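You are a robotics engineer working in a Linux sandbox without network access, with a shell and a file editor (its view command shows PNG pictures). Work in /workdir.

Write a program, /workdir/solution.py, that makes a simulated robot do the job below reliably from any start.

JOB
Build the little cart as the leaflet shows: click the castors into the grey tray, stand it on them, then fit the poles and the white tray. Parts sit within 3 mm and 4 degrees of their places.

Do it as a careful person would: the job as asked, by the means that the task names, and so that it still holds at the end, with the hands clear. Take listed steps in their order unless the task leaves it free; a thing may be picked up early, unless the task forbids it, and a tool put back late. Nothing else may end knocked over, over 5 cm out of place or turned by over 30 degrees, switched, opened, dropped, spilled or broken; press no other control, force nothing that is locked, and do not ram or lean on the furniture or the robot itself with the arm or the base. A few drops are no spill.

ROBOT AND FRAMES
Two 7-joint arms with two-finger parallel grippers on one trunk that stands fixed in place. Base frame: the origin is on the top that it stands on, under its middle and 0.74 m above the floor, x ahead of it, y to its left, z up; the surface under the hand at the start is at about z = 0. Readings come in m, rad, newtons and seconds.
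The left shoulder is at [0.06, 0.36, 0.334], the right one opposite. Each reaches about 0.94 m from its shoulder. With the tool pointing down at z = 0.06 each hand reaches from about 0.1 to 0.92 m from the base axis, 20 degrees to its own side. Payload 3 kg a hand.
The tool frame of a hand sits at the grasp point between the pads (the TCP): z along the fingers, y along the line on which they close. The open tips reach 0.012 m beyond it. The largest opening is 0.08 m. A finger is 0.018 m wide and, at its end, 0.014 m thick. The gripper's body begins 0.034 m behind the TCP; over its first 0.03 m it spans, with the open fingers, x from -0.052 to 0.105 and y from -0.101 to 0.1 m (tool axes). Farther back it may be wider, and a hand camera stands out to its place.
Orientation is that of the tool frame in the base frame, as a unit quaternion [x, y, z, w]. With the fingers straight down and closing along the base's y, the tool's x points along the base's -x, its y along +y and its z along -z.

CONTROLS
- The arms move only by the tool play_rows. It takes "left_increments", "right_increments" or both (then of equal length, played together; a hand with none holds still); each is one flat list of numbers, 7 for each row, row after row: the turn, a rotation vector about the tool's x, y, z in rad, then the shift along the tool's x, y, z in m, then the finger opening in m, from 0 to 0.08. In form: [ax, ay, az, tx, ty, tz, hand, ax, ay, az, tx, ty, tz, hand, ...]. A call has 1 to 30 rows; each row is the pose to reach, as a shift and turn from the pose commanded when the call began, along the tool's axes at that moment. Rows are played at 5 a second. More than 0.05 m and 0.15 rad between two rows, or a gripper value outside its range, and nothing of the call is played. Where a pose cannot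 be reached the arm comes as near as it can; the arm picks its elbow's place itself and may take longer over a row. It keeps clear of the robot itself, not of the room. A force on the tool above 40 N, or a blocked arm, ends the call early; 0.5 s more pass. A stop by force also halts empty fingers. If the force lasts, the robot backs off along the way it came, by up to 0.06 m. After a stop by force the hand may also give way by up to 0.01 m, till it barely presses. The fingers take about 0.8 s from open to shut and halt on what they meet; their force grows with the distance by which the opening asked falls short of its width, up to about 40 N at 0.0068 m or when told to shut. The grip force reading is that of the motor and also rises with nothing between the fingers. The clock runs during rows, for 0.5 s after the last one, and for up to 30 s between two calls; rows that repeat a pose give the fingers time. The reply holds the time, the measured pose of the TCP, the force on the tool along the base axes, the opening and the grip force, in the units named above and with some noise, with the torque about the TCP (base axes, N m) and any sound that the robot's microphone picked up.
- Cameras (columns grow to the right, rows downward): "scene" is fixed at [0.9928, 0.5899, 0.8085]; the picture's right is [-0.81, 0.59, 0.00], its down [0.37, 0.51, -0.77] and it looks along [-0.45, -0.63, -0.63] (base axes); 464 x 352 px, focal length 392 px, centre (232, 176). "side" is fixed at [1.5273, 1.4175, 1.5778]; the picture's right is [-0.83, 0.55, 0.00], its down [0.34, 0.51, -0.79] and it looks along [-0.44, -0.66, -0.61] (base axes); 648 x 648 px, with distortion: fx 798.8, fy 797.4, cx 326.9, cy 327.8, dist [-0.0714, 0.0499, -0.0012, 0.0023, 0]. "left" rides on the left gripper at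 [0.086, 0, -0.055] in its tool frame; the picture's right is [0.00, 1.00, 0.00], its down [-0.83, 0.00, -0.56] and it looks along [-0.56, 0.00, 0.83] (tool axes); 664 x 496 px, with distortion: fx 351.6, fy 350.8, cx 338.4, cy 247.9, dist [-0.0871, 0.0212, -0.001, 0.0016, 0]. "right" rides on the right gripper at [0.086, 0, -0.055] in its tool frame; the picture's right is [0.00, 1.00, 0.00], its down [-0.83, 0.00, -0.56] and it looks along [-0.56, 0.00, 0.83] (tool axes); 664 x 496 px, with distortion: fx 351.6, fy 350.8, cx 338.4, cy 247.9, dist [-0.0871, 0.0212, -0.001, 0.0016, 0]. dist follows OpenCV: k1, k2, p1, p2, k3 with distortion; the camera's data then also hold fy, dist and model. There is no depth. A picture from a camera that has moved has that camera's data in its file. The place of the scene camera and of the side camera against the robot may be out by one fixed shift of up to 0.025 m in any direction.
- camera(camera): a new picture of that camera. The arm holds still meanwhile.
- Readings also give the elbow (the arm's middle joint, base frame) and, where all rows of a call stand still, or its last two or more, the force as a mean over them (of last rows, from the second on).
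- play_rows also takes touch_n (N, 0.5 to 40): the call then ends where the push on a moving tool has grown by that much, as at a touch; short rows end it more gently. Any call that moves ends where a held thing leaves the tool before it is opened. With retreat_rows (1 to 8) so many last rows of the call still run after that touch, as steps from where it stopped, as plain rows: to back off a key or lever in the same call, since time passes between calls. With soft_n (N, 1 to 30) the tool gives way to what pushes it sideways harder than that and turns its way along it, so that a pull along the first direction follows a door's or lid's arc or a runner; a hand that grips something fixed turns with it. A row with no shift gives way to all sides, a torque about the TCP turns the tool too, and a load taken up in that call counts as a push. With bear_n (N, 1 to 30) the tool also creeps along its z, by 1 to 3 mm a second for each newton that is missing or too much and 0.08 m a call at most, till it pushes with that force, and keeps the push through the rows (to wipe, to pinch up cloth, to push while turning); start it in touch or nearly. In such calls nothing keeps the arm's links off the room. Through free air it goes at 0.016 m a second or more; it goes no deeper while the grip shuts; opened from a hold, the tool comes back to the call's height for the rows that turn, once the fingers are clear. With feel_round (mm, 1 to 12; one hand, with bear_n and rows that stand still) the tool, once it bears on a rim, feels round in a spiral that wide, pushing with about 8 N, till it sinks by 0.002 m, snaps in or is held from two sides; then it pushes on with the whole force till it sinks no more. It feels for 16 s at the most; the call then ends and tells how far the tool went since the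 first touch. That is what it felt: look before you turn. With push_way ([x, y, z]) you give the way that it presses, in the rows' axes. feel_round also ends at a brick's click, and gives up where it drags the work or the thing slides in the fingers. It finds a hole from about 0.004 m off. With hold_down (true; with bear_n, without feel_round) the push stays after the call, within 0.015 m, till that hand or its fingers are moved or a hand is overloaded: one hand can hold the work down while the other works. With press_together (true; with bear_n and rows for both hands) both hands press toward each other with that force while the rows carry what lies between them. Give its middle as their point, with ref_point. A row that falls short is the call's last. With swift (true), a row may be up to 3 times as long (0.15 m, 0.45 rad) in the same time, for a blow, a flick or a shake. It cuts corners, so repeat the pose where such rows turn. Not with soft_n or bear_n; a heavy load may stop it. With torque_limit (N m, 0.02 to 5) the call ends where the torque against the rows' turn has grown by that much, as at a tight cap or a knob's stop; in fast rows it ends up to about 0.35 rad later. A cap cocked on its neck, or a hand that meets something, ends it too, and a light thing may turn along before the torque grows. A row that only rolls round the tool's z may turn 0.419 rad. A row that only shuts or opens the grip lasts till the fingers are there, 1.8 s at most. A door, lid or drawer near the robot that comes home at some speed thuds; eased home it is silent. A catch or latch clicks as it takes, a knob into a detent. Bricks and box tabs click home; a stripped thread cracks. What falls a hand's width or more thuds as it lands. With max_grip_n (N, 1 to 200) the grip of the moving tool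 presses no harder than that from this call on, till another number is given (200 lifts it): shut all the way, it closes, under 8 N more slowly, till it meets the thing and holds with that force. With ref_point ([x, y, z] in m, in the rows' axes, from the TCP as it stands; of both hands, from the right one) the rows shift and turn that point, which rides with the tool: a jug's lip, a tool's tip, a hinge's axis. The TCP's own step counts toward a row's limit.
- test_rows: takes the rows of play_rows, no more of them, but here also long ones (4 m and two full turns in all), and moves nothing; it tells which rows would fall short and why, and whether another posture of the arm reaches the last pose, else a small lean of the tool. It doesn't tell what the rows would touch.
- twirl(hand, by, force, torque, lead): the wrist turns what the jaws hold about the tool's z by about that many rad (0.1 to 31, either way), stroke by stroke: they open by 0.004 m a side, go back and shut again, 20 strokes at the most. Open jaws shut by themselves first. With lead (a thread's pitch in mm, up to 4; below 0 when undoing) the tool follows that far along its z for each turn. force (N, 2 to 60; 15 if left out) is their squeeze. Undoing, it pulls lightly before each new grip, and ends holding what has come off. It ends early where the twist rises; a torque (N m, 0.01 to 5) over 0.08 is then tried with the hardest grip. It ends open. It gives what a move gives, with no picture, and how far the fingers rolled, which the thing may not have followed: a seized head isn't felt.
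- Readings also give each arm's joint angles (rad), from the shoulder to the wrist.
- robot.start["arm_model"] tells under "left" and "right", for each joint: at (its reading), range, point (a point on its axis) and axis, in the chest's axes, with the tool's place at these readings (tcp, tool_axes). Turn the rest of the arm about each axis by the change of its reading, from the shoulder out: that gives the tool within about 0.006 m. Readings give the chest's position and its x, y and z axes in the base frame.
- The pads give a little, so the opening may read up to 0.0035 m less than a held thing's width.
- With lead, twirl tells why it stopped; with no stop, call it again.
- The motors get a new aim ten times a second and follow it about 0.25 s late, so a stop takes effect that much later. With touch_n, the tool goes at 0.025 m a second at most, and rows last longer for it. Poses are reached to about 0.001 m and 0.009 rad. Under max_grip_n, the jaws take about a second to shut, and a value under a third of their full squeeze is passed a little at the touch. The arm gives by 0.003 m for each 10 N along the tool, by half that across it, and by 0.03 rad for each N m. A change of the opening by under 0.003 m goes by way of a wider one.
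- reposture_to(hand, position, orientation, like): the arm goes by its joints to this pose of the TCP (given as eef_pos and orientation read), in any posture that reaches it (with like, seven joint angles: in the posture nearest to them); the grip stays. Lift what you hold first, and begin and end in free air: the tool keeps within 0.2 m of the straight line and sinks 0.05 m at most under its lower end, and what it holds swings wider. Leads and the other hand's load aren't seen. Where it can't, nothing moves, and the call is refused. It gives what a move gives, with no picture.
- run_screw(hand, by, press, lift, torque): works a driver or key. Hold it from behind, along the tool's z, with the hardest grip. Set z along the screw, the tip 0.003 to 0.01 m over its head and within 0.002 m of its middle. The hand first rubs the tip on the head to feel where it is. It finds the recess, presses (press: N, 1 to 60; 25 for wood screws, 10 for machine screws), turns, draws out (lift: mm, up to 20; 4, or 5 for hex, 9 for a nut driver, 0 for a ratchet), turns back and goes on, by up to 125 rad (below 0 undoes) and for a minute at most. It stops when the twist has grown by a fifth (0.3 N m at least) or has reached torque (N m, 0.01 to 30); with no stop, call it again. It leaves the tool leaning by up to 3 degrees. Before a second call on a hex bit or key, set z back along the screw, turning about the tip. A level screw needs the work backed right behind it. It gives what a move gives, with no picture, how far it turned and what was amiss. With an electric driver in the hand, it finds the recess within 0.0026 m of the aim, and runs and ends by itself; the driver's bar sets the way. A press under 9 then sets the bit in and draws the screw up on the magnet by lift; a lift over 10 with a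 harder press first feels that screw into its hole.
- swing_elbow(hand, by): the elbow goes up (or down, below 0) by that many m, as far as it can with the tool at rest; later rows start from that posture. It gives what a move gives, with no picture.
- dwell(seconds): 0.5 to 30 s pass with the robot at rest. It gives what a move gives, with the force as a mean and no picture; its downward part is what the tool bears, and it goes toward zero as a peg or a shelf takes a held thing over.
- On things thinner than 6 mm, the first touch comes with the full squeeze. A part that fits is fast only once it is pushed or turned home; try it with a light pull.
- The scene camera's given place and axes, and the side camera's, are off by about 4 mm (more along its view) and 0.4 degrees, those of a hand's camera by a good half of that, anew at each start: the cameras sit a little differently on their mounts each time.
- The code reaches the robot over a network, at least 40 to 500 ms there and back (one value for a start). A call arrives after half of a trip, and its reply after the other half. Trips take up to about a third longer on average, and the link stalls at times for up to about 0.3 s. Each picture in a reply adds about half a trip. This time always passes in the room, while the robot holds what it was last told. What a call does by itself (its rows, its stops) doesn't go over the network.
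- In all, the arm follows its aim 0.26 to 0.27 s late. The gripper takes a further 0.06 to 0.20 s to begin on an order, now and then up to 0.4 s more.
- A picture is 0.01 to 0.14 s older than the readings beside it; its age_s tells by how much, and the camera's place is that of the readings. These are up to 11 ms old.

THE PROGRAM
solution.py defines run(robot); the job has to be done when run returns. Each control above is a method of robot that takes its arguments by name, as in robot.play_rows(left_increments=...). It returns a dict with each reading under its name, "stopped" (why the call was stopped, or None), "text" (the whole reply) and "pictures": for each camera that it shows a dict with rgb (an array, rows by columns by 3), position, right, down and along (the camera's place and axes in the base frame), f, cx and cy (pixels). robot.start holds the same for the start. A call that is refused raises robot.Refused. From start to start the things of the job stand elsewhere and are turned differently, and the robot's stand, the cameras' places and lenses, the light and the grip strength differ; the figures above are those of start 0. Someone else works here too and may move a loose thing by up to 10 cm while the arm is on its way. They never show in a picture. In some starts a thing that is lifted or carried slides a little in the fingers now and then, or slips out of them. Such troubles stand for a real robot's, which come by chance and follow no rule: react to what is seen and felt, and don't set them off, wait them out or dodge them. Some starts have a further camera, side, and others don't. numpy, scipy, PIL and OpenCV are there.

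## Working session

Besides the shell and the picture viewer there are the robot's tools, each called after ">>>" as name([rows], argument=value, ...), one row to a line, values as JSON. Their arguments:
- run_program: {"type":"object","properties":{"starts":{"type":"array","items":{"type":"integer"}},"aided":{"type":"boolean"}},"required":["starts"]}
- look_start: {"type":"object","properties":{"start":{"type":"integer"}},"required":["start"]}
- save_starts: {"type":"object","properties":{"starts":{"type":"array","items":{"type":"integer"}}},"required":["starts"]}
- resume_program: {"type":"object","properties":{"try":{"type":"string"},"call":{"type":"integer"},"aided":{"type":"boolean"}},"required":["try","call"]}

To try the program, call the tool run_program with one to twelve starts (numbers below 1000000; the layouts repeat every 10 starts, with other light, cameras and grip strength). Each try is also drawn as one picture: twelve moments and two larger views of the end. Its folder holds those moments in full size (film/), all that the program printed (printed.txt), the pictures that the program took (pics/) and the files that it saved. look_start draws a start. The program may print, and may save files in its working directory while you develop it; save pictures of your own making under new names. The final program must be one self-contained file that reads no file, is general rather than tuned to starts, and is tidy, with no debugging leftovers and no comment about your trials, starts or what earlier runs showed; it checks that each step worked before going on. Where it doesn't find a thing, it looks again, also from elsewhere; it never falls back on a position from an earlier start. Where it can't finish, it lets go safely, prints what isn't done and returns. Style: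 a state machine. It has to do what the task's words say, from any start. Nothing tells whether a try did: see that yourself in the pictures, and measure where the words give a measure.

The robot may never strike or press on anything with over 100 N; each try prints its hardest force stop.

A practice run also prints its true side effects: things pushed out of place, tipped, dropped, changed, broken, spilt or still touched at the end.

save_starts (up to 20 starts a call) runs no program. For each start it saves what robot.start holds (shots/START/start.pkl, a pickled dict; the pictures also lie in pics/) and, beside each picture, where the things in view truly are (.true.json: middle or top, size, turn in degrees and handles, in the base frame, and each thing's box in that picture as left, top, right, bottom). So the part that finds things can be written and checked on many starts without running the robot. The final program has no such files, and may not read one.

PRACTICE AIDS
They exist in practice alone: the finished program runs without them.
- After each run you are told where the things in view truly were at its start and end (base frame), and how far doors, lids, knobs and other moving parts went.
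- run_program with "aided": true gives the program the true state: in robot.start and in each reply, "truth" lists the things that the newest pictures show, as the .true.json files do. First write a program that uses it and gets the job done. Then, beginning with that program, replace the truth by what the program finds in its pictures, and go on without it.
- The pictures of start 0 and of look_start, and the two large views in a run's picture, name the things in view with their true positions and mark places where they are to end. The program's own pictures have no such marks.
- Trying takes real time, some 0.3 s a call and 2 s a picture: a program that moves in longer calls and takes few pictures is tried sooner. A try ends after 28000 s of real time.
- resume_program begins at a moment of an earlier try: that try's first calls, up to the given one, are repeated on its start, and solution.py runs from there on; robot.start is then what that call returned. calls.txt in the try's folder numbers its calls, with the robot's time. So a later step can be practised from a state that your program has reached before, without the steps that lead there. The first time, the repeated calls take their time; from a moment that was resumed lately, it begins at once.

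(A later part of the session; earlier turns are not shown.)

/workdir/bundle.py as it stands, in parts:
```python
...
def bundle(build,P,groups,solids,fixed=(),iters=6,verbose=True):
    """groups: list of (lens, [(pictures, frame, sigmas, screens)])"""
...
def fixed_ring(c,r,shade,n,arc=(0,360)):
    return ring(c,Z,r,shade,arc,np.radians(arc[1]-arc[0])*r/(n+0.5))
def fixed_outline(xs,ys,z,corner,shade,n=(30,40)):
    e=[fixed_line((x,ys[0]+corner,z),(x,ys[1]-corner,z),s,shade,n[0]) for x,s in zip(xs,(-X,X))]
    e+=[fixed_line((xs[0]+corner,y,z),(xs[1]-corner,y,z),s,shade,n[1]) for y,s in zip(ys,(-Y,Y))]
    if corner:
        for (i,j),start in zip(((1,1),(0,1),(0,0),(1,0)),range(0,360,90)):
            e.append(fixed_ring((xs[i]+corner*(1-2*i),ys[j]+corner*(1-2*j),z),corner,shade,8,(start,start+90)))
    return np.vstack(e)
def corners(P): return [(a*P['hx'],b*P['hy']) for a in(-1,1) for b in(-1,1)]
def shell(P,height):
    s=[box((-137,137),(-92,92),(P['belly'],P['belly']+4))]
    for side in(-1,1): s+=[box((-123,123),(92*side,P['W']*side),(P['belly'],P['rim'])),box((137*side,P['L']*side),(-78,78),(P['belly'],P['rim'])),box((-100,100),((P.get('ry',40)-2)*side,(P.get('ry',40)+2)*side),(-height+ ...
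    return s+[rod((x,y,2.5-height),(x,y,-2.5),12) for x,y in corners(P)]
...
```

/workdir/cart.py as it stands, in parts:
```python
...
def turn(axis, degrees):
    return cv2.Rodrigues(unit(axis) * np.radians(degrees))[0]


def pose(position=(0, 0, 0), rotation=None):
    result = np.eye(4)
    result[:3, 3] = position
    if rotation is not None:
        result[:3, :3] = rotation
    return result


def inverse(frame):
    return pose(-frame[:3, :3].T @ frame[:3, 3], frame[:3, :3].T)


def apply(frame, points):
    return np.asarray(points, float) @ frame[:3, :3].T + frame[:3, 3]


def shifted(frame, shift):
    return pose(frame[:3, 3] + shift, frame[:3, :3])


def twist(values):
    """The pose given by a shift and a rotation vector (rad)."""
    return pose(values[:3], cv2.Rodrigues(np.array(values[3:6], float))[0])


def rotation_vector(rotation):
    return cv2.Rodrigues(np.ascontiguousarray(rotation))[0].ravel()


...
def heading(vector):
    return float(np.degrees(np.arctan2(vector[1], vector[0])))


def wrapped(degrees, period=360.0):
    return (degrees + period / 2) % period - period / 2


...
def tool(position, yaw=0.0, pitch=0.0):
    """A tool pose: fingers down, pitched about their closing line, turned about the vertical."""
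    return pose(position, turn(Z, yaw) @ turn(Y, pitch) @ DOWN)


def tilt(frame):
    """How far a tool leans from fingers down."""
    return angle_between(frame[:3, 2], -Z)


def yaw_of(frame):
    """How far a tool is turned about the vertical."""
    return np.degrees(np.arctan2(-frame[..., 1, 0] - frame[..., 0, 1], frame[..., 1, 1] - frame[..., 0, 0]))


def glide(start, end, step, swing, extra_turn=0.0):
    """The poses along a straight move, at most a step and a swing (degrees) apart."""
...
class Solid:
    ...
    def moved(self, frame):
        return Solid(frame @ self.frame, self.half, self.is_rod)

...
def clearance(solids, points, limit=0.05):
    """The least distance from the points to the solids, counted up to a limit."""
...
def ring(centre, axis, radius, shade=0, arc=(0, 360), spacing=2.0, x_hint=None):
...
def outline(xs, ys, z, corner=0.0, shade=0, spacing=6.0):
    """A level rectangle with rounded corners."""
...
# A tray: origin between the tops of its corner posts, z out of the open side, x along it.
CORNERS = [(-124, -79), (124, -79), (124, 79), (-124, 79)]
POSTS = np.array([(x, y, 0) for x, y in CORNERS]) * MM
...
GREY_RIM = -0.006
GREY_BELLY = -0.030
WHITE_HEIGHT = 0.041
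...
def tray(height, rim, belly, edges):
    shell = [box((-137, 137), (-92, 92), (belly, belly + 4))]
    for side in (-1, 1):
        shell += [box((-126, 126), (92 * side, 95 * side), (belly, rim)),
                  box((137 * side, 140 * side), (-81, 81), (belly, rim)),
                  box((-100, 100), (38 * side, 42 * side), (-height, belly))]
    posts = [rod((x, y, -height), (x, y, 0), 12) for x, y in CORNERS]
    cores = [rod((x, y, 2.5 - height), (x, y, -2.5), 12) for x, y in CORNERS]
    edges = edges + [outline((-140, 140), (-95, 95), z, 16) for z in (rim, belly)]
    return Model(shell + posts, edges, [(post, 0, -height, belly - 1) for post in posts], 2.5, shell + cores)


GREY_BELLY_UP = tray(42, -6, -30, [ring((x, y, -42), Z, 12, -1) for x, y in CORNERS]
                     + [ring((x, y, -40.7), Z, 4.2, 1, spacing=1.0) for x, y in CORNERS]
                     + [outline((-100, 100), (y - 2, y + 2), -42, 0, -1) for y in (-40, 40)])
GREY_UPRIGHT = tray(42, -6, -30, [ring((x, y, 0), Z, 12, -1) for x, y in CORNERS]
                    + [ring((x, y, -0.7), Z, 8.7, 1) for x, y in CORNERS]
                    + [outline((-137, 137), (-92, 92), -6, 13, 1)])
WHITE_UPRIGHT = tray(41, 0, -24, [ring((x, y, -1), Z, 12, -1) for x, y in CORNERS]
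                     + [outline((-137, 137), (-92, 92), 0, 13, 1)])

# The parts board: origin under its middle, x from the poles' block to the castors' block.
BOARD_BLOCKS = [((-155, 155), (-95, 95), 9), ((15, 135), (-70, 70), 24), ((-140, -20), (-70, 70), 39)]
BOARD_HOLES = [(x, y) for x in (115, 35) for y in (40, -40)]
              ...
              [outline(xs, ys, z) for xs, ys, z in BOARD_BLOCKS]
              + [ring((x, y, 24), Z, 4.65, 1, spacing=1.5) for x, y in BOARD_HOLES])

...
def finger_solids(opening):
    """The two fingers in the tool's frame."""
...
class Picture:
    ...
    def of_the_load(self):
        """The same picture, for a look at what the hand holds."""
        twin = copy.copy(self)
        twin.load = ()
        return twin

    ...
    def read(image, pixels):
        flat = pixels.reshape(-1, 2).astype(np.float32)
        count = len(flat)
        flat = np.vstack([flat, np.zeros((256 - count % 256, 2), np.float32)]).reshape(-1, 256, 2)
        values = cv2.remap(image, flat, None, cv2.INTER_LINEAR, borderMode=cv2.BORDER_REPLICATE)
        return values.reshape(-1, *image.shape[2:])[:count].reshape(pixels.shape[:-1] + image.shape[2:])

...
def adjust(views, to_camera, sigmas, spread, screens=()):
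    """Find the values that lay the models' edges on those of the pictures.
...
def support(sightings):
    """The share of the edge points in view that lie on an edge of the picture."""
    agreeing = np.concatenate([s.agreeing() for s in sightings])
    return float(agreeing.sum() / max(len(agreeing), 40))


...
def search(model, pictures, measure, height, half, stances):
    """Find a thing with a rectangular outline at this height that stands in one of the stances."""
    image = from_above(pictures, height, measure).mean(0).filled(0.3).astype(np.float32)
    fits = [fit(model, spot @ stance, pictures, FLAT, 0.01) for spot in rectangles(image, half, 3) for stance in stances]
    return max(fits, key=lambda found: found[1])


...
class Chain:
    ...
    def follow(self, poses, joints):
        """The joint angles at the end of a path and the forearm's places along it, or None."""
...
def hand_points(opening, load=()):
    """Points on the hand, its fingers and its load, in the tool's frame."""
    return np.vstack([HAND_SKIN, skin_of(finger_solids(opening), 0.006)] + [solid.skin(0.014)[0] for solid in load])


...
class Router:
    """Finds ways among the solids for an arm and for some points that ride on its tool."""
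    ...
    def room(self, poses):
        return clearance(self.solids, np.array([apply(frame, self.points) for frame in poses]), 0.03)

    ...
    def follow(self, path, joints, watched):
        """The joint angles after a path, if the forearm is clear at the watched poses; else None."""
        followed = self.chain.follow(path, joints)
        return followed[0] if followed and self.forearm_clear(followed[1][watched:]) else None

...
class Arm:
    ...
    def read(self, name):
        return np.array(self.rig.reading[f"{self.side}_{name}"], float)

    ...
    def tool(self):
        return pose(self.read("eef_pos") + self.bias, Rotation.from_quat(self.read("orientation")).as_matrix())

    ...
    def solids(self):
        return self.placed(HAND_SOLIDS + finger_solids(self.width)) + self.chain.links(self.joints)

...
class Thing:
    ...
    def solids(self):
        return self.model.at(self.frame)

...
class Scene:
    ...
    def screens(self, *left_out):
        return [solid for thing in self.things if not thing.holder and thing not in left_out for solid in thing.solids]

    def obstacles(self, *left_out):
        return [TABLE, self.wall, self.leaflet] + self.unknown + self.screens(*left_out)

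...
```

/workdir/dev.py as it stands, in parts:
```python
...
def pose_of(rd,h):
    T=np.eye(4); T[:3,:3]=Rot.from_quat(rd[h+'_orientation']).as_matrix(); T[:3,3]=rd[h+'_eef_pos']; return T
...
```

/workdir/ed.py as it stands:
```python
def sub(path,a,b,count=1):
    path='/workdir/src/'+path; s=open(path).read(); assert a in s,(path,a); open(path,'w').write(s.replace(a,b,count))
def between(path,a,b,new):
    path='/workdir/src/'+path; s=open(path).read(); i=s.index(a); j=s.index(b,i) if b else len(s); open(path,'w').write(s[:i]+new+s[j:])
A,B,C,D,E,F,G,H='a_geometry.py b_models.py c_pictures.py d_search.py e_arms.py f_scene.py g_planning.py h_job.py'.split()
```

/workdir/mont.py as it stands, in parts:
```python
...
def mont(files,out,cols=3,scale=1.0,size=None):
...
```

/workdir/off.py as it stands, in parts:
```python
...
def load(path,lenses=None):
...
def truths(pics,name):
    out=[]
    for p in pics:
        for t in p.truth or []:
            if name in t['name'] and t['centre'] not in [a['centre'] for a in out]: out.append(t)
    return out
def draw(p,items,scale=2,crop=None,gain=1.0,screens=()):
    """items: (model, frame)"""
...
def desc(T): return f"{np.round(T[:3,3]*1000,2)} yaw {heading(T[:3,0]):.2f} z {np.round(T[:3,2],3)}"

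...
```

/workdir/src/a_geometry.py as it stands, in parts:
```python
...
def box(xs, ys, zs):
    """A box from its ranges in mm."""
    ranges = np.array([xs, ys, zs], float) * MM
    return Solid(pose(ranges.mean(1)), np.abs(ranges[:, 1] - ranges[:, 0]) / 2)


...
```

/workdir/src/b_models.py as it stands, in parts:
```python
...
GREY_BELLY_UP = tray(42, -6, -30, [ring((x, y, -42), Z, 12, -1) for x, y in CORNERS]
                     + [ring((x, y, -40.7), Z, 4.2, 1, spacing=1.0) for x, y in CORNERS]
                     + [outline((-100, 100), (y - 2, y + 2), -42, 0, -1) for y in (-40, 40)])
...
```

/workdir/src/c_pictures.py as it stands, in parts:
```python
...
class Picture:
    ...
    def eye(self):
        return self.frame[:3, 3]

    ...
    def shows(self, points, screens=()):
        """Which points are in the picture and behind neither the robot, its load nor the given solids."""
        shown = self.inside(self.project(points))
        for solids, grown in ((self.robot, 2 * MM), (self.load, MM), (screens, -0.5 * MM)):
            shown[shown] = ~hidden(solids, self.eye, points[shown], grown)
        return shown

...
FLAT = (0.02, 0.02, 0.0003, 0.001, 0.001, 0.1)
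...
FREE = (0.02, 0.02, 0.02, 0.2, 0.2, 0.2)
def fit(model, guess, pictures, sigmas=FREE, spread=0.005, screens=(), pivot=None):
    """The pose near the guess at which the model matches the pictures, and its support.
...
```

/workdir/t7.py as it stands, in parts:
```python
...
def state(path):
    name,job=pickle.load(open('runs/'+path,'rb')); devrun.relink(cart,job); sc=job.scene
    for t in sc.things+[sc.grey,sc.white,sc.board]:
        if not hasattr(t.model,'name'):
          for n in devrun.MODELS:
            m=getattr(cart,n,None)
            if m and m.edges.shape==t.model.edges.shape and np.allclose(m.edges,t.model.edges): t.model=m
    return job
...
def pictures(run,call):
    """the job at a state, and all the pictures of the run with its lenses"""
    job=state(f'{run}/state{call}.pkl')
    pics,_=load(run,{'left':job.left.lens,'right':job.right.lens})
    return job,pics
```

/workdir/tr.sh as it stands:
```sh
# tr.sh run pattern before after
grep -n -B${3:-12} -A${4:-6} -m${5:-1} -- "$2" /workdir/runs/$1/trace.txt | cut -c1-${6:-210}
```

```bash
cd /workdir && python - <<'EOF'
from ed import *
sub(B,'CORNERS = [(-124, -79), (124, -79), (124, 79), (-124, 79)]','CORNERS = [(-123, -78), (123, -78), (123, 78), (-123, 78)]')
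sub(B,'GREY_BELLY = -0.030','GREY_BELLY = -0.028')
sub(B,'''box((-126, 126), (92 * side, 95 * side), (belly, rim)),''','''box((-125, 125), (91.5 * side, 94.5 * side), (belly, rim)),''')
sub(B,'''box((137 * side, 140 * side), (-81, 81), (belly, rim)),''','''box((136.5 * side, 139.5 * side), (-80, 80), (belly, rim)),''')
sub(B,'''(38 * side, 42 * side), (-height, belly))]''','''(38 * side, 42 * side), (1.2 - height, belly))]''')
sub(B,'''shell = [box((-137, 137), (-92, 92), (belly, belly + 4))]''','''shell = [box((-134, 134), (-89, 89), (belly, belly + 4))]''')
sub(B,'outline((-140, 140), (-95, 95), z, 16)','outline((-139.5, 139.5), (-94.5, 94.5), z, 15.7)')
sub(B,'GREY_BELLY_UP = tray(42, -6, -30,','GREY_BELLY_UP = tray(42, -6.1, -28,')
sub(B,'GREY_UPRIGHT = tray(42, -6, -30,','GREY_UPRIGHT = tray(42, -6.1, -28,')
sub(B,'(x, y, -40.7), Z, 4.2','(x, y, -40.6), Z, 4.2')
sub(B,'outline((-100, 100), (y - 2, y + 2), -42, 0, -1)','outline((-99.6, 99.6), (y - 1.9, y + 1.9), -40.8, 0, -1)')
EOF
cat > t15.py <<'EOF'
from t7 import *
import re,glob
out={}
for run in ['021_start2','021_start4','021_start3','021_start5','021_start6','021_start1']:
    tr=open(f'runs/{run}/trace.txt').read()
    places=[(int(a),int(b)) for a,b in re.findall(r'== place call (\d+) pic (\d+)',tr)]
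    job,pics=pictures(run,places[0][0]); g=job.scene.grey.frame; g=pose([*g[:2,3],0],turn(Z,heading(g[:3,0]))@turn(X,180)); print(run)
    for arm in (job.right,job.left):
        L=arm.lens; L.correction=np.eye(4); C=[p for p in pics if p.tag=='calibrate_cameras' and p.hand==arm.side]
        starts = [inverse(picture.given) @ g for picture in C]
        values, sightings = adjust([(picture, GREY_BELLY_UP) for picture in C], lambda v, k: twist(v[:6]) @ starts[k] @ twist(v[6:]), (0.003,) * 3 + (0.005,) * 3 + (0.02,0.02,0.002,0.001,0.001,0.1), 0.006)
        L.correction=inverse(twist(values[:6]))
        print('  lens',L.correction[:3,3]*1000,np.degrees(rotation_vector(L.correction[:3,:3])),round(support(sightings),2),desc(g@twist(values[6:])))
    out[run]={'left':job.left.lens,'right':job.right.lens}
    for call,k in places[:4]:
        j=state(f'{run}/state{call}.pkl'); sc=j.scene; p=pics[k]
        if p.tag!='place' or j.part.kind!='castor' or j.seat.carrier is not sc.grey: continue
        p.load=[s.moved(p.tool) for s in j.right.load]
        f2,sh2=fit(GREY_BELLY_UP,g,[p],(0.02,0.02,0.0015,0.002,0.002,0.1),0.004,sc.screens(sc.grey))
        print('  ',k,round(sh2,2),desc(f2))
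pickle.dump(out,open('v/cal21.pkl','wb'))
EOF
python t15.py
```

```text
021_start2
  lens [-2.7844  0.0903 -1.0002] [-0.0195 -0.0423 -0.1612] 0.92 [482.73 -58.28   0.71] yaw 84.54 z [-0. -0. -1.]
  lens [-0.1965  0.0664  4.7952] [0.0856 0.0283 0.0275] 0.93 [483.07 -58.08  -0.43] yaw 84.63 z [-0. -0. -1.]
   16 0.85 [482.72 -57.67   0.56] yaw 84.63 z [-0. -0. -1.]
   19 0.8 [483.93 -58.49   0.97] yaw 84.38 z [-0. -0. -1.]
   22 0.8 [483.72 -59.38   1.14] yaw 84.22 z [ 0.  0. -1.]
   25 0.73 [483.67 -59.28   1.23] yaw 83.96 z [-0.  0. -1.]
021_start4
  lens [ 0.2414 -2.2577  1.3808] [ 0.1199 -0.0532 -0.1127] 0.93 [468.24 -77.85   0.61] yaw 90.62 z [ 0.  0. -1.]
  lens [ 0.3282  0.1549 -1.675 ] [0.0634 0.0185 0.222 ] 0.92 [468.08 -77.93   0.16] yaw 90.53 z [-0.  0. -1.]
   21 0.87 [468.67 -78.     0.45] yaw 90.60 z [-0.  0. -1.]
   24 0.91 [467.34 -77.5    0.7 ] yaw 90.81 z [-0. -0. -1.]
   27 0.72 [466.91 -78.06   0.65] yaw 90.60 z [ 0.  0. -1.]
021_start3
  lens [1.2083 0.0022 0.3245] [ 0.2796  0.0398 -0.0054] 0.93 [489.26 -86.65   1.18] yaw 90.00 z [ 0.  0. -1.]
  lens [ 0.1795 -1.6457  1.2764] [-0.1694 -0.1552  0.0743] 0.93 [489.21 -86.41  -0.33] yaw 89.95 z [ 0.  0. -1.]
   16 0.82 [488.9  -86.88   1.2 ] yaw 89.98 z [ 0. -0. -1.]
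   21 0.78 [488.97 -86.78   1.03] yaw 89.96 z [-0. -0. -1.]
   26 0.88 [488.81 -87.02   0.7 ] yaw 90.37 z [-0. -0. -1.]
021_start5
  lens [-0.0085 -0.8295  0.1992] [ 0.1173 -0.0127 -0.3052] 0.94 [458.27 -79.59   0.54] yaw 90.33 z [-0.  0. -1.]
  lens [-0.8993 -4.1543  0.7398] [0.0433 0.1715 0.0451] 0.95 [457.83 -79.65  -0.56] yaw 90.11 z [ 0.  0. -1.]
   16 0.88 [458.05 -79.65   0.42] yaw 90.26 z [-0.  0. -1.]
   19 0.91 [459.55 -79.32   0.69] yaw 90.59 z [-0.  0. -1.]
   26 0.69 [457.27 -78.43   0.73] yaw 90.84 z [ 0.     0.001 -1.   ]
   31 0.69 [457.28 -78.34   0.74] yaw 90.79 z [ 0.     0.001 -1.   ]
021_start6
  lens [-0.447   1.6789 -0.2002] [0.0442 0.1795 0.0389] 0.94 [499.93 -93.32   0.61] yaw 90.10 z [ 0. -0. -1.]
  lens [-0.2777 -2.2642  4.0246] [ 0.0868 -0.3171 -0.0587] 0.94 [499.56 -93.4   -0.37] yaw 90.19 z [ 0. -0. -1.]
   20 0.83 [500.01 -93.31   1.03] yaw 90.13 z [ 0. -0. -1.]
   25 0.78 [500.02 -92.95   0.95] yaw 90.10 z [ 0. -0. -1.]
   30 0.86 [500.05 -93.94   0.49] yaw 90.35 z [-0. -0. -1.]
   33 0.8 [500.56 -94.47   0.89] yaw 90.33 z [-0. -0. -1.]
021_start1
  lens [-0.0405  0.5646  2.5413] [-0.1803  0.1586 -0.1025] 0.94 [500.59 -93.18   0.69] yaw 90.08 z [ 0. -0. -1.]
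  lens [ 0.9149  0.9711 -2.7694] [-0.2299  0.0379 -0.247 ] 0.94 [500.95 -93.    -0.58] yaw 90.18 z [ 0. -0. -1.]
   16 0.89 [500.43 -93.19   0.65] yaw 90.00 z [ 0.  0. -1.]
   19 0.9 [500.54 -92.35   0.16] yaw 90.20 z [ 0. -0. -1.]
```

```bash
cd /workdir && sed -i 's/^FLAT = .*/FLAT = (0.02, 0.02, 0.001, 0.002, 0.002, 0.1)/' src/c_pictures.py && cat > t16.py <<'EOF'
from bundle import *
cal=pickle.load(open('v/cal21.pkl','rb'))
import copy
def lenses(run): return copy.deepcopy(cal[run])
RUNS=['021_start2','021_start4','021_start3','021_start5','021_start6','021_start1']
def freeze(groups): return groups
# upright grey
def build(P):
    return np.vstack([fixed_ring((x,y,P['top']),P['pr'],-1,36) for x,y in corners(P)]+[fixed_ring((x,y,P['hz']),P['hr'],1,24) for x,y in corners(P)]
      +[fixed_outline((-P['L']+P['t'],P['L']-P['t']),(-P['W']+P['t'],P['W']-P['t']),P['rim'],13,1)]
      +[fixed_outline((-P['L'],P['L']),(-P['W'],P['W']),P[z],P['cr'],0) for z in('rim','belly')])
pics,l=load('014_start2',lenses('021_start2')); sets=[]
g=pose([0.49,-0.07,0.089],turn(Z,90)); 
t=truths(pics,'grey'); print(t[:1]); g=pose([*t[0]['centre'][:2],0.089],turn(Z,t[0]['yaw']))
for p in pics:
    if p.tag in('socket','phover0','phover1','phover2','phover3'):
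        load_=[POLE.solids[0].moved(p.tool@pose([0,0,0.075]))] if 'hover' in p.tag else []
        p.load=load_; f,sh=fit(GREY_UPRIGHT,g,[p],FLAT,0.008); print(p.tag,round(sh,2),desc(f)); sets.append([[p],f,(0.02,0.02,0.001,0.005,0.005,0.1),[]])
job,pics=pictures('021_start2',152); pics,l2=load('021_start2',lenses('021_start2'))
sets2=[]
for k,call in ((36,138),(38,152),(39,152)):
    j=state(f'021_start2/state{call}.pkl'); p=pics[k]; g=j.scene.grey.frame
    if k>36: g=shifted(g,0.028*Z); p.robot=p.robot+[s.moved(dev.pose_of(p.rd,'left')) for s in HAND_SOLIDS+finger_solids(0.004)]
    f,sh=fit(GREY_UPRIGHT,g,[p],FREE,0.008); print(k,round(sh,2),desc(f)); 
    if sh>0.5: sets2.append([[p],f,FREE,[]])
P=dict(hx=123,hy=78,top=0,pr=12,hz=-0.7,hr=8.7,L=139.5,W=94.5,cr=15.7,rim=-6.1,belly=-28,t=3)
bundle(build,P,[(l['right'],sets),(l2['right'],sets2[1:]),(l2['left'],sets2[:1])],lambda P:shell(P,42),fixed=('hx','hy','top'))
# white
def build(P):
    return np.vstack([fixed_ring((x,y,P['top']),P['pr'],-1,36) for x,y in corners(P)]
      +[fixed_outline((-P['L']+P['t'],P['L']-P['t']),(-P['W']+P['t'],P['W']-P['t']),P['rim'],13,1)]
      +[fixed_outline((-P['L'],P['L']),(-P['W'],P['W']),P[z],P['cr'],0) for z in('rim','belly')])
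groups=[]; gb=[]
for run in RUNS:
    tr=open(f'runs/{run}/trace.txt').read(); call=int(re.findall(r'== fetch_castor call (\d+)',tr)[0])
    j=state(f'{run}/state{call}.pkl'); pics,l=load(run,lenses(run)); W=j.scene.white.frame
    for h in l:
        S=[p for p in pics if p.hand==h and p.tag in('survey','calibrate_cameras') and p.shows(apply(W,WHITE_UPRIGHT.edges[:,:3])).mean()>0.4][:6]
        if h=='left': groups.append((l[h],[[S,pose([*W[:2,3],0.0406],turn(Z,heading(W[:3,0]))),(0.02,0.02,0.0002,0.0005,0.0005,0.1),[]]]))
    B=j.scene.board.frame; S=[p for p in pics[:22] if p.hand=='right' and p.shows(apply(B,BOARD.edges[:,:3])).mean()>0.4 and p.tag!='place']
    gb.append((l['right'],[[S,pose([*B[:2,3],0.0007],turn(Z,heading(B[:3,0]))),(0.02,0.02,0.0002,0.0005,0.0005,0.1),j.scene.screens(j.scene.board)]]))
P=dict(hx=123,hy=78,top=-1,pr=12,L=139.5,W=94.5,cr=15.7,rim=0,belly=-24,t=3)
bundle(build,P,groups,lambda P:shell(P,41),fixed=('hx','hy'))
def build(P):
    return np.vstack([fixed_outline((P[a+'x0'],P[a+'x1']),(-P[a+'y'],P[a+'y']),P[a+'z'],0,0) for a in 'abc']+[fixed_ring((x,y,P['bz']),P['hr'],1,20) for x in(P['h0'],P['h1']) for y in(-P['hy'],P['hy'])])
P=dict(ax0=-155,ax1=155,ay=95,az=9,bx0=15,bx1=135,by=70,bz=24,cx0=-140,cx1=-20,cy=70,cz=39,h0=35,h1=115,hy=40,hr=4.65)
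P=dict(P,h0=25,h1=105) if BOARD_HOLES[0][0]==105 else P
bundle(build,P,gb,lambda P:[box((P[a+'x0'],P[a+'x1']),(-P[a+'y'],P[a+'y']),(0,P[a+'z'])) for a in 'abc'])
for lens,sets in gb: print(desc(sets[0][1]))
EOF
python t16.py
```

```text
[{'name': 'grey cart tray', 'centre': [0.493, -0.07, 0.068], 'size': [0.28, 0.19, 0.042], 'yaw': -90.0, 'tilt': 180, 'foot_top_z': [0.047, 0.089]}]
socket 0.59 [494.44 -69.37  89.23] yaw -89.12 z [ 0. -0.  1.]
socket 0.71 [493.01 -70.37  89.28] yaw -89.51 z [-0.  0.  1.]
phover0 0.88 [493.31 -70.24  89.04] yaw -89.50 z [ 0. -0.  1.]
phover1 0.78 [492.53 -70.08  89.26] yaw -89.38 z [ 0. -0.  1.]
phover2 0.86 [492.03 -70.7   89.84] yaw -89.32 z [-0. -0.  1.]
phover3 0.79 [493.15 -70.45  89.16] yaw -89.25 z [-0.  0.  1.]
36 0.65 [481.17  43.25 295.39] yaw -100.56 z [0.006 1.    0.018]
38 0.68 [459.89 -52.69 112.56] yaw -90.87 z [-0.047 -0.017  0.999]
39 0.85 [458.39 -51.88 108.69] yaw -89.75 z [-0.036  0.011  0.999]
0 0.681 {'hx': 123.0, 'hy': 78.0, 'top': 0.0, 'pr': 12.14, 'hz': -0.08, 'hr': 8.49, 'L': 139.61, 'W': 94.55, 'cr': 16.2, 'rim': -6.07, 'belly': -28.17, 't': 2.91}
5 0.808 {'hx': 123.0, 'hy': 78.0, 'top': 0.0, 'pr': 12.12, 'hz': 0.17, 'hr': 8.66, 'L': 139.74, 'W': 94.65, 'cr': 15.51, 'rim': -5.94, 'belly': -27.95, 't': 2.95}
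0 0.709 {'hx': 123.0, 'hy': 78.0, 'top': -0.32, 'pr': 11.76, 'L': 139.78, 'W': 94.72, 'cr': 16.22, 'rim': -0.56, 'belly': -23.21, 't': 3.36}
5 0.898 {'hx': 123.0, 'hy': 78.0, 'top': 0.21, 'pr': 11.7, 'L': 140.06, 'W': 95.0, 'cr': 16.12, 'rim': -0.32, 'belly': -21.08, 't': 3.7}
0 0.75 {'ax0': -155.12, 'ax1': 154.98, 'ay': 95.01, 'az': 8.34, 'bx0': 15.0, 'bx1': 135.15, 'by': 70.01, 'bz': 24.73, 'cx0': -140.24, 'cx1': -19.9, 'cy': 70.04, 'cz': 38.87, 'h0': 34.99, 'h1': 115.13, 'hy': 40.09, 'hr': 4.6}
5 0.967 {'ax0': -155.13, 'ax1': 154.92, 'ay': 94.99, 'az': 8.32, 'bx0': 14.99, 'bx1': 135.12, 'by': 70.04, 'bz': 24.75, 'cx0': -140.17, 'cx1': -19.87, 'cy': 70.07, 'cz': 38.87, 'h0': 34.99, 'h1': 115.11, 'hy': 40.14, 'hr': 4.67}
[ 510.02 -403.09    0.7 ] yaw 0.05 z [0. 0. 1.]
[ 509.64 -403.53    0.69] yaw -0.05 z [0. 0. 1.]
[ 509.64 -403.96    0.71] yaw -0.02 z [ 0. -0.  1.]
[ 509.55 -403.02    0.74] yaw -0.01 z [ 0. -0.  1.]
[ 509.35 -402.75    0.66] yaw 0.05 z [-0.  0.  1.]
[ 510.5  -403.1     0.69] yaw 0.01 z [-0. -0.  1.]
```

```bash
cd /workdir && python - <<'EOF'
from ed import *
sub(B,'ring((x, y, -0.7), Z, 8.7, 1)','ring((x, y, 0), Z, 8.65, 1)')
sub(B,'outline((-137, 137), (-92, 92), -6, 13, 1)','outline((-136.7, 136.7), (-91.7, 91.7), -6, 13, 1)')
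sub(B,'tray(41, 0, -24, [ring((x, y, -1), Z, 12, -1)','tray(41, -0.5, -21.5, [ring((x, y, 0), Z, 11.8, -1)')
sub(B,'outline((-137, 137), (-92, 92), 0, 13, 1)','outline((-136.4, 136.4), (-91.4, 91.4), -0.5, 13, 1)')
sub(B,'(-95, 95), 9), ((15, 135), (-70, 70), 24)','(-95, 95), 8.4), ((15, 135), (-70, 70), 24.8)')
sub(B,'ring((x, y, 24), Z, 4.65','ring((x, y, 24.8), Z, 4.65')
EOF
cat > t17.py <<'EOF'
from t7 import *
def why(job,arm,target):
    sc=job.scene; R=Router(arm,hand_points(max(arm.opening,arm.width),arm.load),sc.obstacles())
    print(arm.side,'at',desc(arm.aim),'tilt',round(tilt(arm.aim)),'yaw',round(float(yaw_of(arm.aim))),'q',arm.joints); print(' low',arm.chain.low,'\n high',arm.chain.high)
    print(' room start',R.room([arm.aim]),'target',R.room([target]),'yaw',yaw_of(target))
    spin = wrapped(yaw_of(target) - yaw_of(arm.aim))
    for e in (0,-360*np.sign(spin)):
        f=arm.chain.follow(glide(arm.aim,target,0.1,30,e),arm.joints); print(' quick',e,f and (f[0],clearance(R.solids,f[1][-1],0.1)))
        h=max(arm.aim[2,3],target[2,3]); lifted=shifted(arm.aim,(h-arm.aim[2,3])*Z); rise=glide(arm.aim,lifted,0.02,7); across=glide(lifted,shifted(target,(h-target[2,3])*Z),0.03,6,e)
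        f=arm.chain.follow(rise,arm.joints); print(' rise',f and f[0],R.room(rise),'across',R.room(across))
        if f:
            q=f[0]
            for k,T in enumerate(across):
                g=arm.chain.follow([T],q)
                if g is None: print('  fails at',k,len(across),q); break
                q=g[0]
                if clearance(R.solids,g[1],0.1)<0.075: print('  forearm',k,clearance(R.solids,g[1],0.1)); break
            else: print('  end',q)
def rest(arm): return tool([0.45, 0.47 * arm.sign - 0.04, 0.38], -45 * arm.sign)
if __name__=='__main__':
    import re
    for run,side in (('021_start2','left'),('021_start4','right'),('021_start1','right'),('021_start5','right'),('021_start6','right')):
        tr=open(f'runs/{run}/trace.txt').read(); m=re.search(r'has no clear way\n== recover call (\d+)',tr) or re.search(r'has no clear way\n== finish call (\d+)',tr)
        job=state(f'{run}/state{m.group(1)}.pkl'); arm=getattr(job,side); print(run,m.group(1),job.part and job.part.kind); job.scene.unknown=[]
        why(job,arm,rest(arm))
EOF
python t17.py
```

```text
021_start2 152 None
left at [552.87 -48.62 139.46] yaw 89.74 z [-0.021  0.013 -1.   ] tilt 1 yaw -90 q [ 2.826 -1.164 -1.84   1.754 -1.176  1.274 -0.262]
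 low [-2.8023 -1.6679 -2.8023  0.1647 -2.8023 -0.516  -3.5877] 
 high [2.8023 1.6679 2.8023 2.9769 2.8023 3.0641 2.0169]
 room start 0.03 target 0.03 yaw -44.999999999954994
 quick 0 (array([ 2.3428,  0.5896, -2.6103,  2.4374,  0.3028,  1.2414, -1.2308]), 0.1)
 rise None 0.03 across 0.03
 quick -360.0 None
 rise None 0.03 across 0.03
021_start4 132 None
right at [ 182.51 -439.01  128.91] yaw 119.98 z [-0.353  0.614 -0.706] tilt 45 yaw -60 q [ 0.199 -0.539 -1.222  3.002 -0.314  1.192  0.539]
 low [-2.8023 -1.6679 -2.8023  0.1647 -2.8023 -0.516  -3.5877] 
 high [2.8023 1.6679 2.8023 2.9769 2.8023 3.0641 2.0169]
 room start 0.03 target 0.03 yaw 44.999999999954994
 quick 0 (array([ 0.6804, -0.7187, -0.8623,  2.3605, -0.5456,  1.3339, -0.6846]), 0.1)
 rise None 0.03 across 0.03
 quick -360.0 None
 rise None 0.03 across 0.021881647302329332
021_start1 85 castor
right at [ 625.5  -352.22   89.09] yaw 90.57 z [ 0.002 -0.768 -0.64 ] tilt 50 yaw -90 q [ 1.108  0.908 -0.93   2.03  -0.195  0.787  2.028]
 low [-2.8023 -1.6679 -2.8023  0.1647 -2.8023 -0.516  -3.5877] 
 high [2.8023 1.6679 2.8023 2.9769 2.8023 3.0641 2.0169]
 room start 0.017760020383714565 target 0.03 yaw 44.999999999954994
 quick 0 (array([ 0.8538, -0.8642, -0.9573,  2.3376, -0.6787,  1.4352, -0.5676]), np.float64(0.08687634251886811))
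 rise [ 1.2182  0.2378 -1.0257  1.8968 -0.6702  1.3686  1.9772] 0.01816803392365374 across 0.03
  forearm 11 0.06229011940603979
 quick -360.0 None
 rise [ 1.2182  0.2378 -1.0257  1.8968 -0.6702  1.3686  1.9772] 0.01816803392365374 across 0.03
  fails at 16 39 [ 0.7703  1.6281 -2.1869  1.5555  1.078   2.5142  2.0169]
021_start5 179 None
right at [ 594.27 -155.01  387.53] yaw -104.31 z [-0.059 -0.206 -0.977] tilt 12 yaw 76 q [-0.716  0.394  1.326  1.721 -0.515  1.518 -0.614]
 low [-2.8023 -1.6679 -2.8023  0.1647 -2.8023 -0.516  -3.5877] 
 high [2.8023 1.6679 2.8023 2.9769 2.8023 3.0641 2.0169]
 room start 0.03 target 0.03 yaw 44.999999999954994
 quick 0 (array([-2.2418,  0.916 ,  2.1663,  2.3322, -0.7213,  1.4722, -0.5313]), np.float64(0.07061500117622099))
 rise [-0.719   0.3913  1.3303  1.7203 -0.512   1.52   -0.6175] 0.03 across 0.03
  forearm 12 0.07397305852325908
 quick 360.0 None
 rise [-0.719   0.3913  1.3303  1.7203 -0.512   1.52   -0.6175] 0.03 across 0.03
  forearm 18 0.07074780884844567
021_start6 188 None
right at [ 371.03 -610.06  164.2 ] yaw 63.39 z [-0.177 -0.184 -0.967] tilt 15 yaw -117 q [-0.667 -0.105  0.051  2.69  -0.429  0.639  1.782]
 low [-2.8023 -1.6679 -2.8023  0.1647 -2.8023 -0.516  -3.5877] 
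 high [2.8023 1.6679 2.8023 2.9769 2.8023 3.0641 2.0169]
 room start 0.02588569219841874 target 0.03 yaw 44.999999999954994
 quick 0 (array([ 0.0437, -0.4624, -0.3628,  2.3851, -0.1708,  1.1978, -1.0059]), 0.1)
 rise [-0.6127 -0.466   0.0422  2.42   -0.247   1.2463  1.5552] 0.02588569219841863 across 0.03
  end [ 0.1208 -0.4763 -0.4294  2.3833 -0.2059  1.2042 -0.976 ]
 quick -360.0 None
 rise [-0.6127 -0.466   0.0422  2.42   -0.247   1.2463  1.5552] 0.02588569219841863 across 0.0023859173826468183
  fails at 15 34 [-2.328  -1.5435  0.9564  2.194   1.038   2.1404  2.0169]
```

```bash
cd /workdir && sh tr.sh 021_start1 "place: the board" 14 1; echo; grep -v "^==\|fit board pic.*\[0.[6-9]\|fit white\|things" runs/021_start3/trace.txt | sed -n '24,80p' | cut -c1-190
```

```text
31-    fit grey tray pic19 [0.61, 0.6] moved 2.2 0.4 -> [499.7  -91.    -0.49] yaw 89.72 z [ 0.0003 -0.0003 -1.    ]
32-  miss [ 0.1  0.4 17.5]
33-  [64] play_ r 171.4 {'touch_n': 10.0} stopped in row 11 (right hand): the force on the tool changed by as mu [0.5681, -0.2155, 0.0647] F [-0.1, -0.7, 0.3] [0.03, 0.05, 0.01] g 0.0353 ['heard: snap']
34-  high 2.5 True [-0.1 -0.7  0.3]
35-== fetch_castor call 66 pic 20 t 174 real 225 cpu 32
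36-stray [ 0.6997 -0.1909  0.0205] [ 0.7089 -0.1946  0.0196] [0.0953 0.9747 0.202 ] 0.7344040274620056
37-stray [ 0.3243 -0.5222  0.0205] [ 0.3282 -0.5219  0.0205] [-0.991   0.1127  0.0723] 0.7893477082252502
38-plan right castor [ 0.7089 -0.1946  0.0196] tilts 51.660805399641156 49.987672816428336 [ 0.6258 -0.3528  0.052 ]
39-    fit castor pic24 [0.74] moved 0.7 0.9 -> [ 708.87 -195.34   19.65] yaw 85.60 z [0.0985 0.9726 0.2105]
40-    fit castor pic25 [0.7] moved 0.7 0.8 -> [ 709.36 -195.26   20.17] yaw 81.94 z [0.095  0.9736 0.2076]
41-== place call 83 pic 26 t 251 real 317 cpu 66
42-    hold [0.59 0.6  0.27 0.31]
43-    hold changed 0.5893210768699646 [ 0.9  0.  -0.6] 0.7
44-    fit board pic26 [0.31, 0.31] moved 0.0 0.0 -> [ 510.92 -403.03    0.53] yaw 0.12 z [-0.0001 -0.0002  1.    ]
45:place: the board is not where it was
46-== recover call 85 pic 27 t 257 real 328 cpu 68

    fit grey tray pic26 [0.69, 0.69] moved 0.9 0.1 -> [489.94 -86.76  -0.37] yaw 89.93 z [ 0.0002  0.0002 -1.    ]
  miss [ 0.1  0.4 16.9]
  [87] play_ r 221.0 {'touch_n': 10.0} stopped in row 10 (right hand): the force on the tool changed by as mu [0.4002, -0.21, 0.0646] F [0.7, 0.2, 0.4] [-0.01, 0.08, -0.05] g 0.0355 ['heard:
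  high 2.5 True [0.7 0.2 0.4]
stray [ 0.544  -0.6136  0.0205] [ 0.5421 -0.609   0.0208] [ 0.5567 -0.8266  0.0824] 0.7927112579345703
stray [ 0.3292 -0.359   0.0205] [ 0.3345 -0.3586  0.0228] [-0.7038  0.0999 -0.7034] 0.8086099028587341
plan right castor [ 0.5421 -0.609   0.0208] tilts 24.729708492867164 24.000000000413387 [ 0.64   -0.55    0.0225]
    fit castor pic31 [0.84] moved 0.3 1.2 -> [ 542.26 -608.68   20.74] yaw -56.58 z [ 0.5537 -0.8303  0.0626]
    fit castor pic32 [0.78] moved 1.3 0.4 -> [ 541.85 -608.3    21.87] yaw -55.23 z [ 0.5536 -0.8299  0.0692]
    hold [0.54 0.59 0.33 0.26]
    hold changed 0.5916528105735779 [1.4 0.2 1. ] 0.7
  miss [-0.5  1.1  4.9]
  [115] play_ r 321.8 {'touch_n': 3.0} stopped in row 5 (right hand): the force on the tool changed by as muc [0.6397, -0.5507, 0.0219] F [0.0, -0.2, -0.9] [-0.02, -0.05, 0.02] g 0.0356 
  high -2.5 False [ 0.  -0.2 -0.9]
plan right castor [ 0.64   -0.55    0.0225] tilts 44.00000000025469 49.991436587636194 [ 0.6335 -0.3676  0.0521]
    fit castor pic34 [0.81] moved 2.3 0.7 -> [ 639.   -551.54   21.15] yaw -131.46 z [-0.7005 -0.7092  0.0797]
    fit castor pic35 [0.73] moved 0.5 0.7 -> [ 638.5  -551.6    21.07] yaw -138.05 z [-0.7012 -0.7076  0.0877]
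    hold [0.61 0.6  0.27 0.35]
    hold changed 0.6131273508071899 [-0.1  0.2 -0.3] 0.2
    fit board pic36 [0.4, 0.39] moved 0.0 0.0 -> [ 509.79 -402.54    0.56] yaw -0.03 z [-0.0002 -0.      1.    ]
place: the board is not where it was
    fit grey tray pic40 [0.8] moved 2.4 0.3 -> [487.82 -85.68  -0.37] yaw 90.23 z [ 0.0003  0.0002 -1.    ]
    hold [0.52 0.52 0.3  0.29]
    hold changed 0.5237588286399841 [ 0.2 -0.4  0.5] 0.5
  miss [ 0.  -0.2 16.4]
  [153] play_ r 437.4 {'touch_n': 5.0} stopped in row 5 (right hand): the force on the tool changed by as muc [0.6362, -0.3686, 0.0635] F [-0.2, 0.1, 0.7] [0.03, -0.02, 0.03] g 0.0354 
  high 12.0 False [-0.2  0.1  0.7]
    hold [0.55 0.55 0.29 0.26]
    hold changed 0.5508542656898499 [0.5 0.1 0.8] 0.4
  miss [ 0.2  0.4 16.2]
  [166] play_ r 467.9 {'touch_n': 5.0} stopped in row 6 (right hand): the force on the tool changed by as muc [0.6369, -0.3682, 0.0633] F [0.5, -0.2, 0.3] [0.02, -0.04, -0.04] g 0.0354 
  high 10.8 False [ 0.5 -0.2  0.3]
    hold [0.48 0.33 0.3  0.29]
    hold [0.34 0.5  0.52 0.34 0.38 0.37 0.43 0.51 0.33 0.5  0.31 0.27 0.32 0.5  0.33 0.22 0.28 0.23 0.3  0.34 0.29 0.26 0.27 0.27 0.25 0.28 0.25 0.26 0.28 0.27 0.29 0.29]
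place: it does not show how the castor lies in the fingers
    fit grey tray pic53 [0.77] moved 0.6 0.1 -> [488.1  -86.25  -0.43] yaw 90.17 z [ 0.0003  0.0001 -1.    ]
    hold [0.44 0.36 0.27 0.26]
    hold [0.33 0.45 0.46 0.33 0.34 0.38 0.41 0.49 0.36 0.46 0.32 0.26 0.36 0.39 0.33 0.28 0.27 0.27 0.31 0.28 0.28 0.27 0.26 0.29 0.25 0.27 0.29 0.29 0.24 0.24 0.3  0.29]
place: it does not show how the castor lies in the fingers
    fit grey tray pic57 [0.8] moved 0.5 0.1 -> [488.18 -85.75  -0.44] yaw 90.31 z [ 0.0003  0.0001 -1.    ]
    hold [0.53 0.49 0.31 0.28]
    hold changed 0.5171268582344055 [-0.7 -0.  -0.9] 0.4
  miss [-0.1  0.4 15.8]
  [215] play_ r 648.3 {'touch_n': 5.0} stopped in row 5 (right hand): the force on the tool changed by as muc [0.6357, -0.3688, 0.0631] F [1.5, 0.1, 0.3] [0.02, -0.03, -0.03] g 0.0354 
  high 11.3 False [1.5 0.1 0.3]
    hold [0.45 0.43 0.29 0.31]
    hold [0.33 0.45 0.47 0.3  0.41 0.34 0.44 0.51 0.35 0.46 0.3  0.29 0.48 0.47 0.37 0.39 0.28 0.28 0.28 0.27 0.28 0.28 0.25 0.27 0.26 0.25 0.26 0.3  0.28 0.28 0.28 0.29]
place: it does not show how the castor lies in the fingers
    fit grey tray pic67 [0.78] moved 0.7 0.1 -> [487.55 -85.91  -0.34] yaw 90.25 z [ 0.0004  0.0002 -1.    ]
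    hold [0.51 0.51 0.26 0.29]
    hold changed 0.515953004360199 [ 0.2 -0.  -0.2] 0.1
  miss [ 0.3 -0.1 16.1]
  [249] play_ r 754.2 {'touch_n': 5.0} stopped in row 5 (right hand): the force on the tool changed by as muc [0.6355, -0.3686, 0.0632] F [-0.6, -0.7, 0.5] [0.02, -0.01, -0.03] g 0.0354 
  high 11.4 False [-0.6 -0.7  0.5]
place: the castor does not go home
Not done: clicking in the castors, standing the grey tray on its castors, fitting the poles, fitting the white tray.
```

```bash
cd /workdir && cat >> t7.py <<'EOF'
def at(run,k,cal=None):
    """job at the last state before picture k, and that picture"""
    import re
    tr=open(f'runs/{run}/trace.txt').read()
    call=[int(a) for a,b in re.findall(r'== \w+ call (\d+) pic (\d+)',tr) if int(b)<=k][-1]
    job=state(f'{run}/state{call}.pkl'); L=cal or {'left':job.left.lens,'right':job.right.lens}
    pics,_=load(run,L); p=pics[k]; arm=getattr(job,p.hand); p.load=[s.moved(p.tool) for s in arm.load]
    return job,p
EOF
cat > t18.py <<'EOF'
from t7 import *
cal=pickle.load(open('v/cal21.pkl','rb')); ims=[]
for run,k in (('021_start1',26),('021_start3',36),('021_start3',41),('021_start3',48)):
    j,p=at(run,k,cal[run]); sc=j.scene
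    f,sh=fit(BOARD,sc.board.frame,[p],FLAT,0.004,sc.screens(sc.board)); print(sh,desc(f),p.hand,p.tag)
    q=p.of_the_load(); c,s2=fit(CASTOR,p.tool@j.part.local,[q],IN_HAND,0.004,sc.screens(),p.tool); print(s2,desc(c))
    a=draw(p,[(BOARD,f)],1,screens=sc.screens(sc.board)); b=draw(q,[(CASTOR,c)],1); m=(b!=draw(q,[],1)).any(-1); a[m]=b[m]
    ims.append(a)
mont(ims,'v/a.png',2)
EOF
python t18.py
```

```text
0.9290283918380737 [ 510.19 -403.84    0.63] yaw 0.18 z [-0.  0.  1.] right place
0.5878914594650269 [ 624.63 -353.84   87.39] yaw -90.37 z [ 0.001  0.009 -1.   ]
0.9739130139350891 [ 509.15 -403.29    0.84] yaw -0.05 z [0. 0. 1.] right place
0.6190187335014343 [ 631.88 -366.29   88.44] yaw 149.83 z [ 0.  0. -1.]
0.9741379022598267 [ 509.31 -403.24    1.17] yaw -0.04 z [-0.  0.  1.] right place
0.5996583700180054 [ 632.45 -366.04   88.98] yaw 150.07 z [ 0.005 -0.003 -1.   ]
0.9482764005661011 [ 509.82 -400.63    0.02] yaw -0.26 z [-0.001  0.     1.   ] left place
0.18688087165355682 [ 633.18 -140.02  197.71] yaw -90.71 z [-0.018  0.167 -0.986]
```

View /workdir/v/a.png

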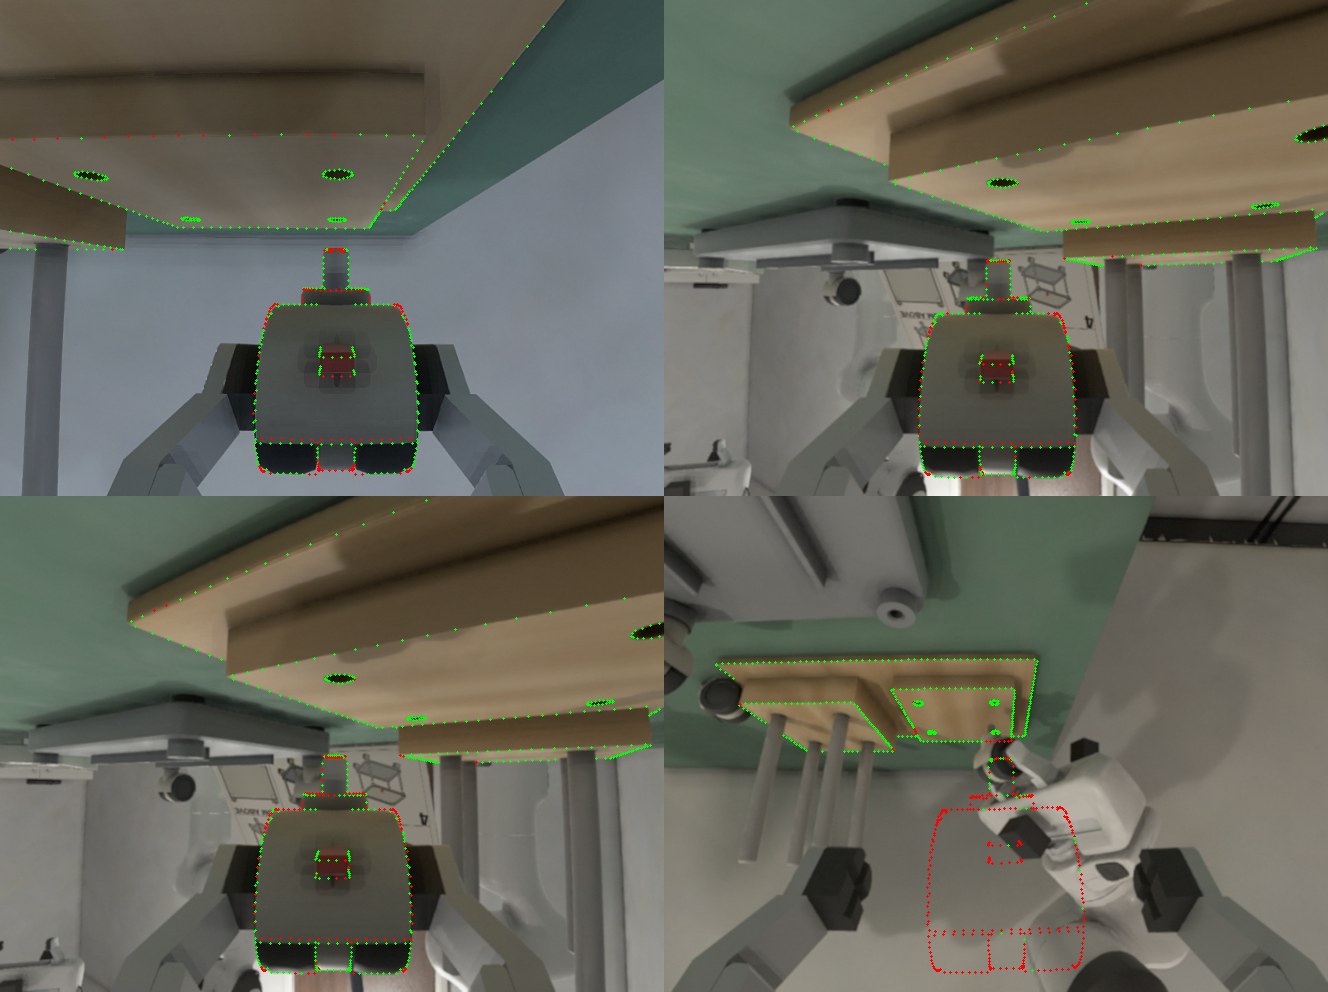

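```bash
cd /workdir && cat > t18.py <<'EOF'
from t7 import *
cal=pickle.load(open('v/cal21.pkl','rb')); ims=[]
for run,k in (('021_start1',26),('021_start2',25)):
    j,p=at(run,k,cal[run]); sc=j.scene
    q=p.of_the_load(); c,s2=fit(CASTOR,p.tool@j.part.local,[q],IN_HAND,0.004,sc.screens(),p.tool); print(s2,desc(inverse(p.tool)@c),desc(j.part.local))
    ims.append(draw(q,[(CASTOR,c)],3,125,gain=1.6))
mont(ims,'v/a.png',2)
EOF
python t18.py
```

```text
0.5878914594650269 [ 0.02 -0.43  2.46] yaw -179.02 z [0.773 0.004 0.635] [-0.47  0.    1.24] yaw -179.67 z [0.769 0.004 0.64 ]
0.6137974858283997 [ 0.08  0.15 -2.98] yaw -0.48 z [0.161 0.004 0.987] [ 0.54  0.   -4.72] yaw -0.04 z [0.174 0.003 0.985]
```

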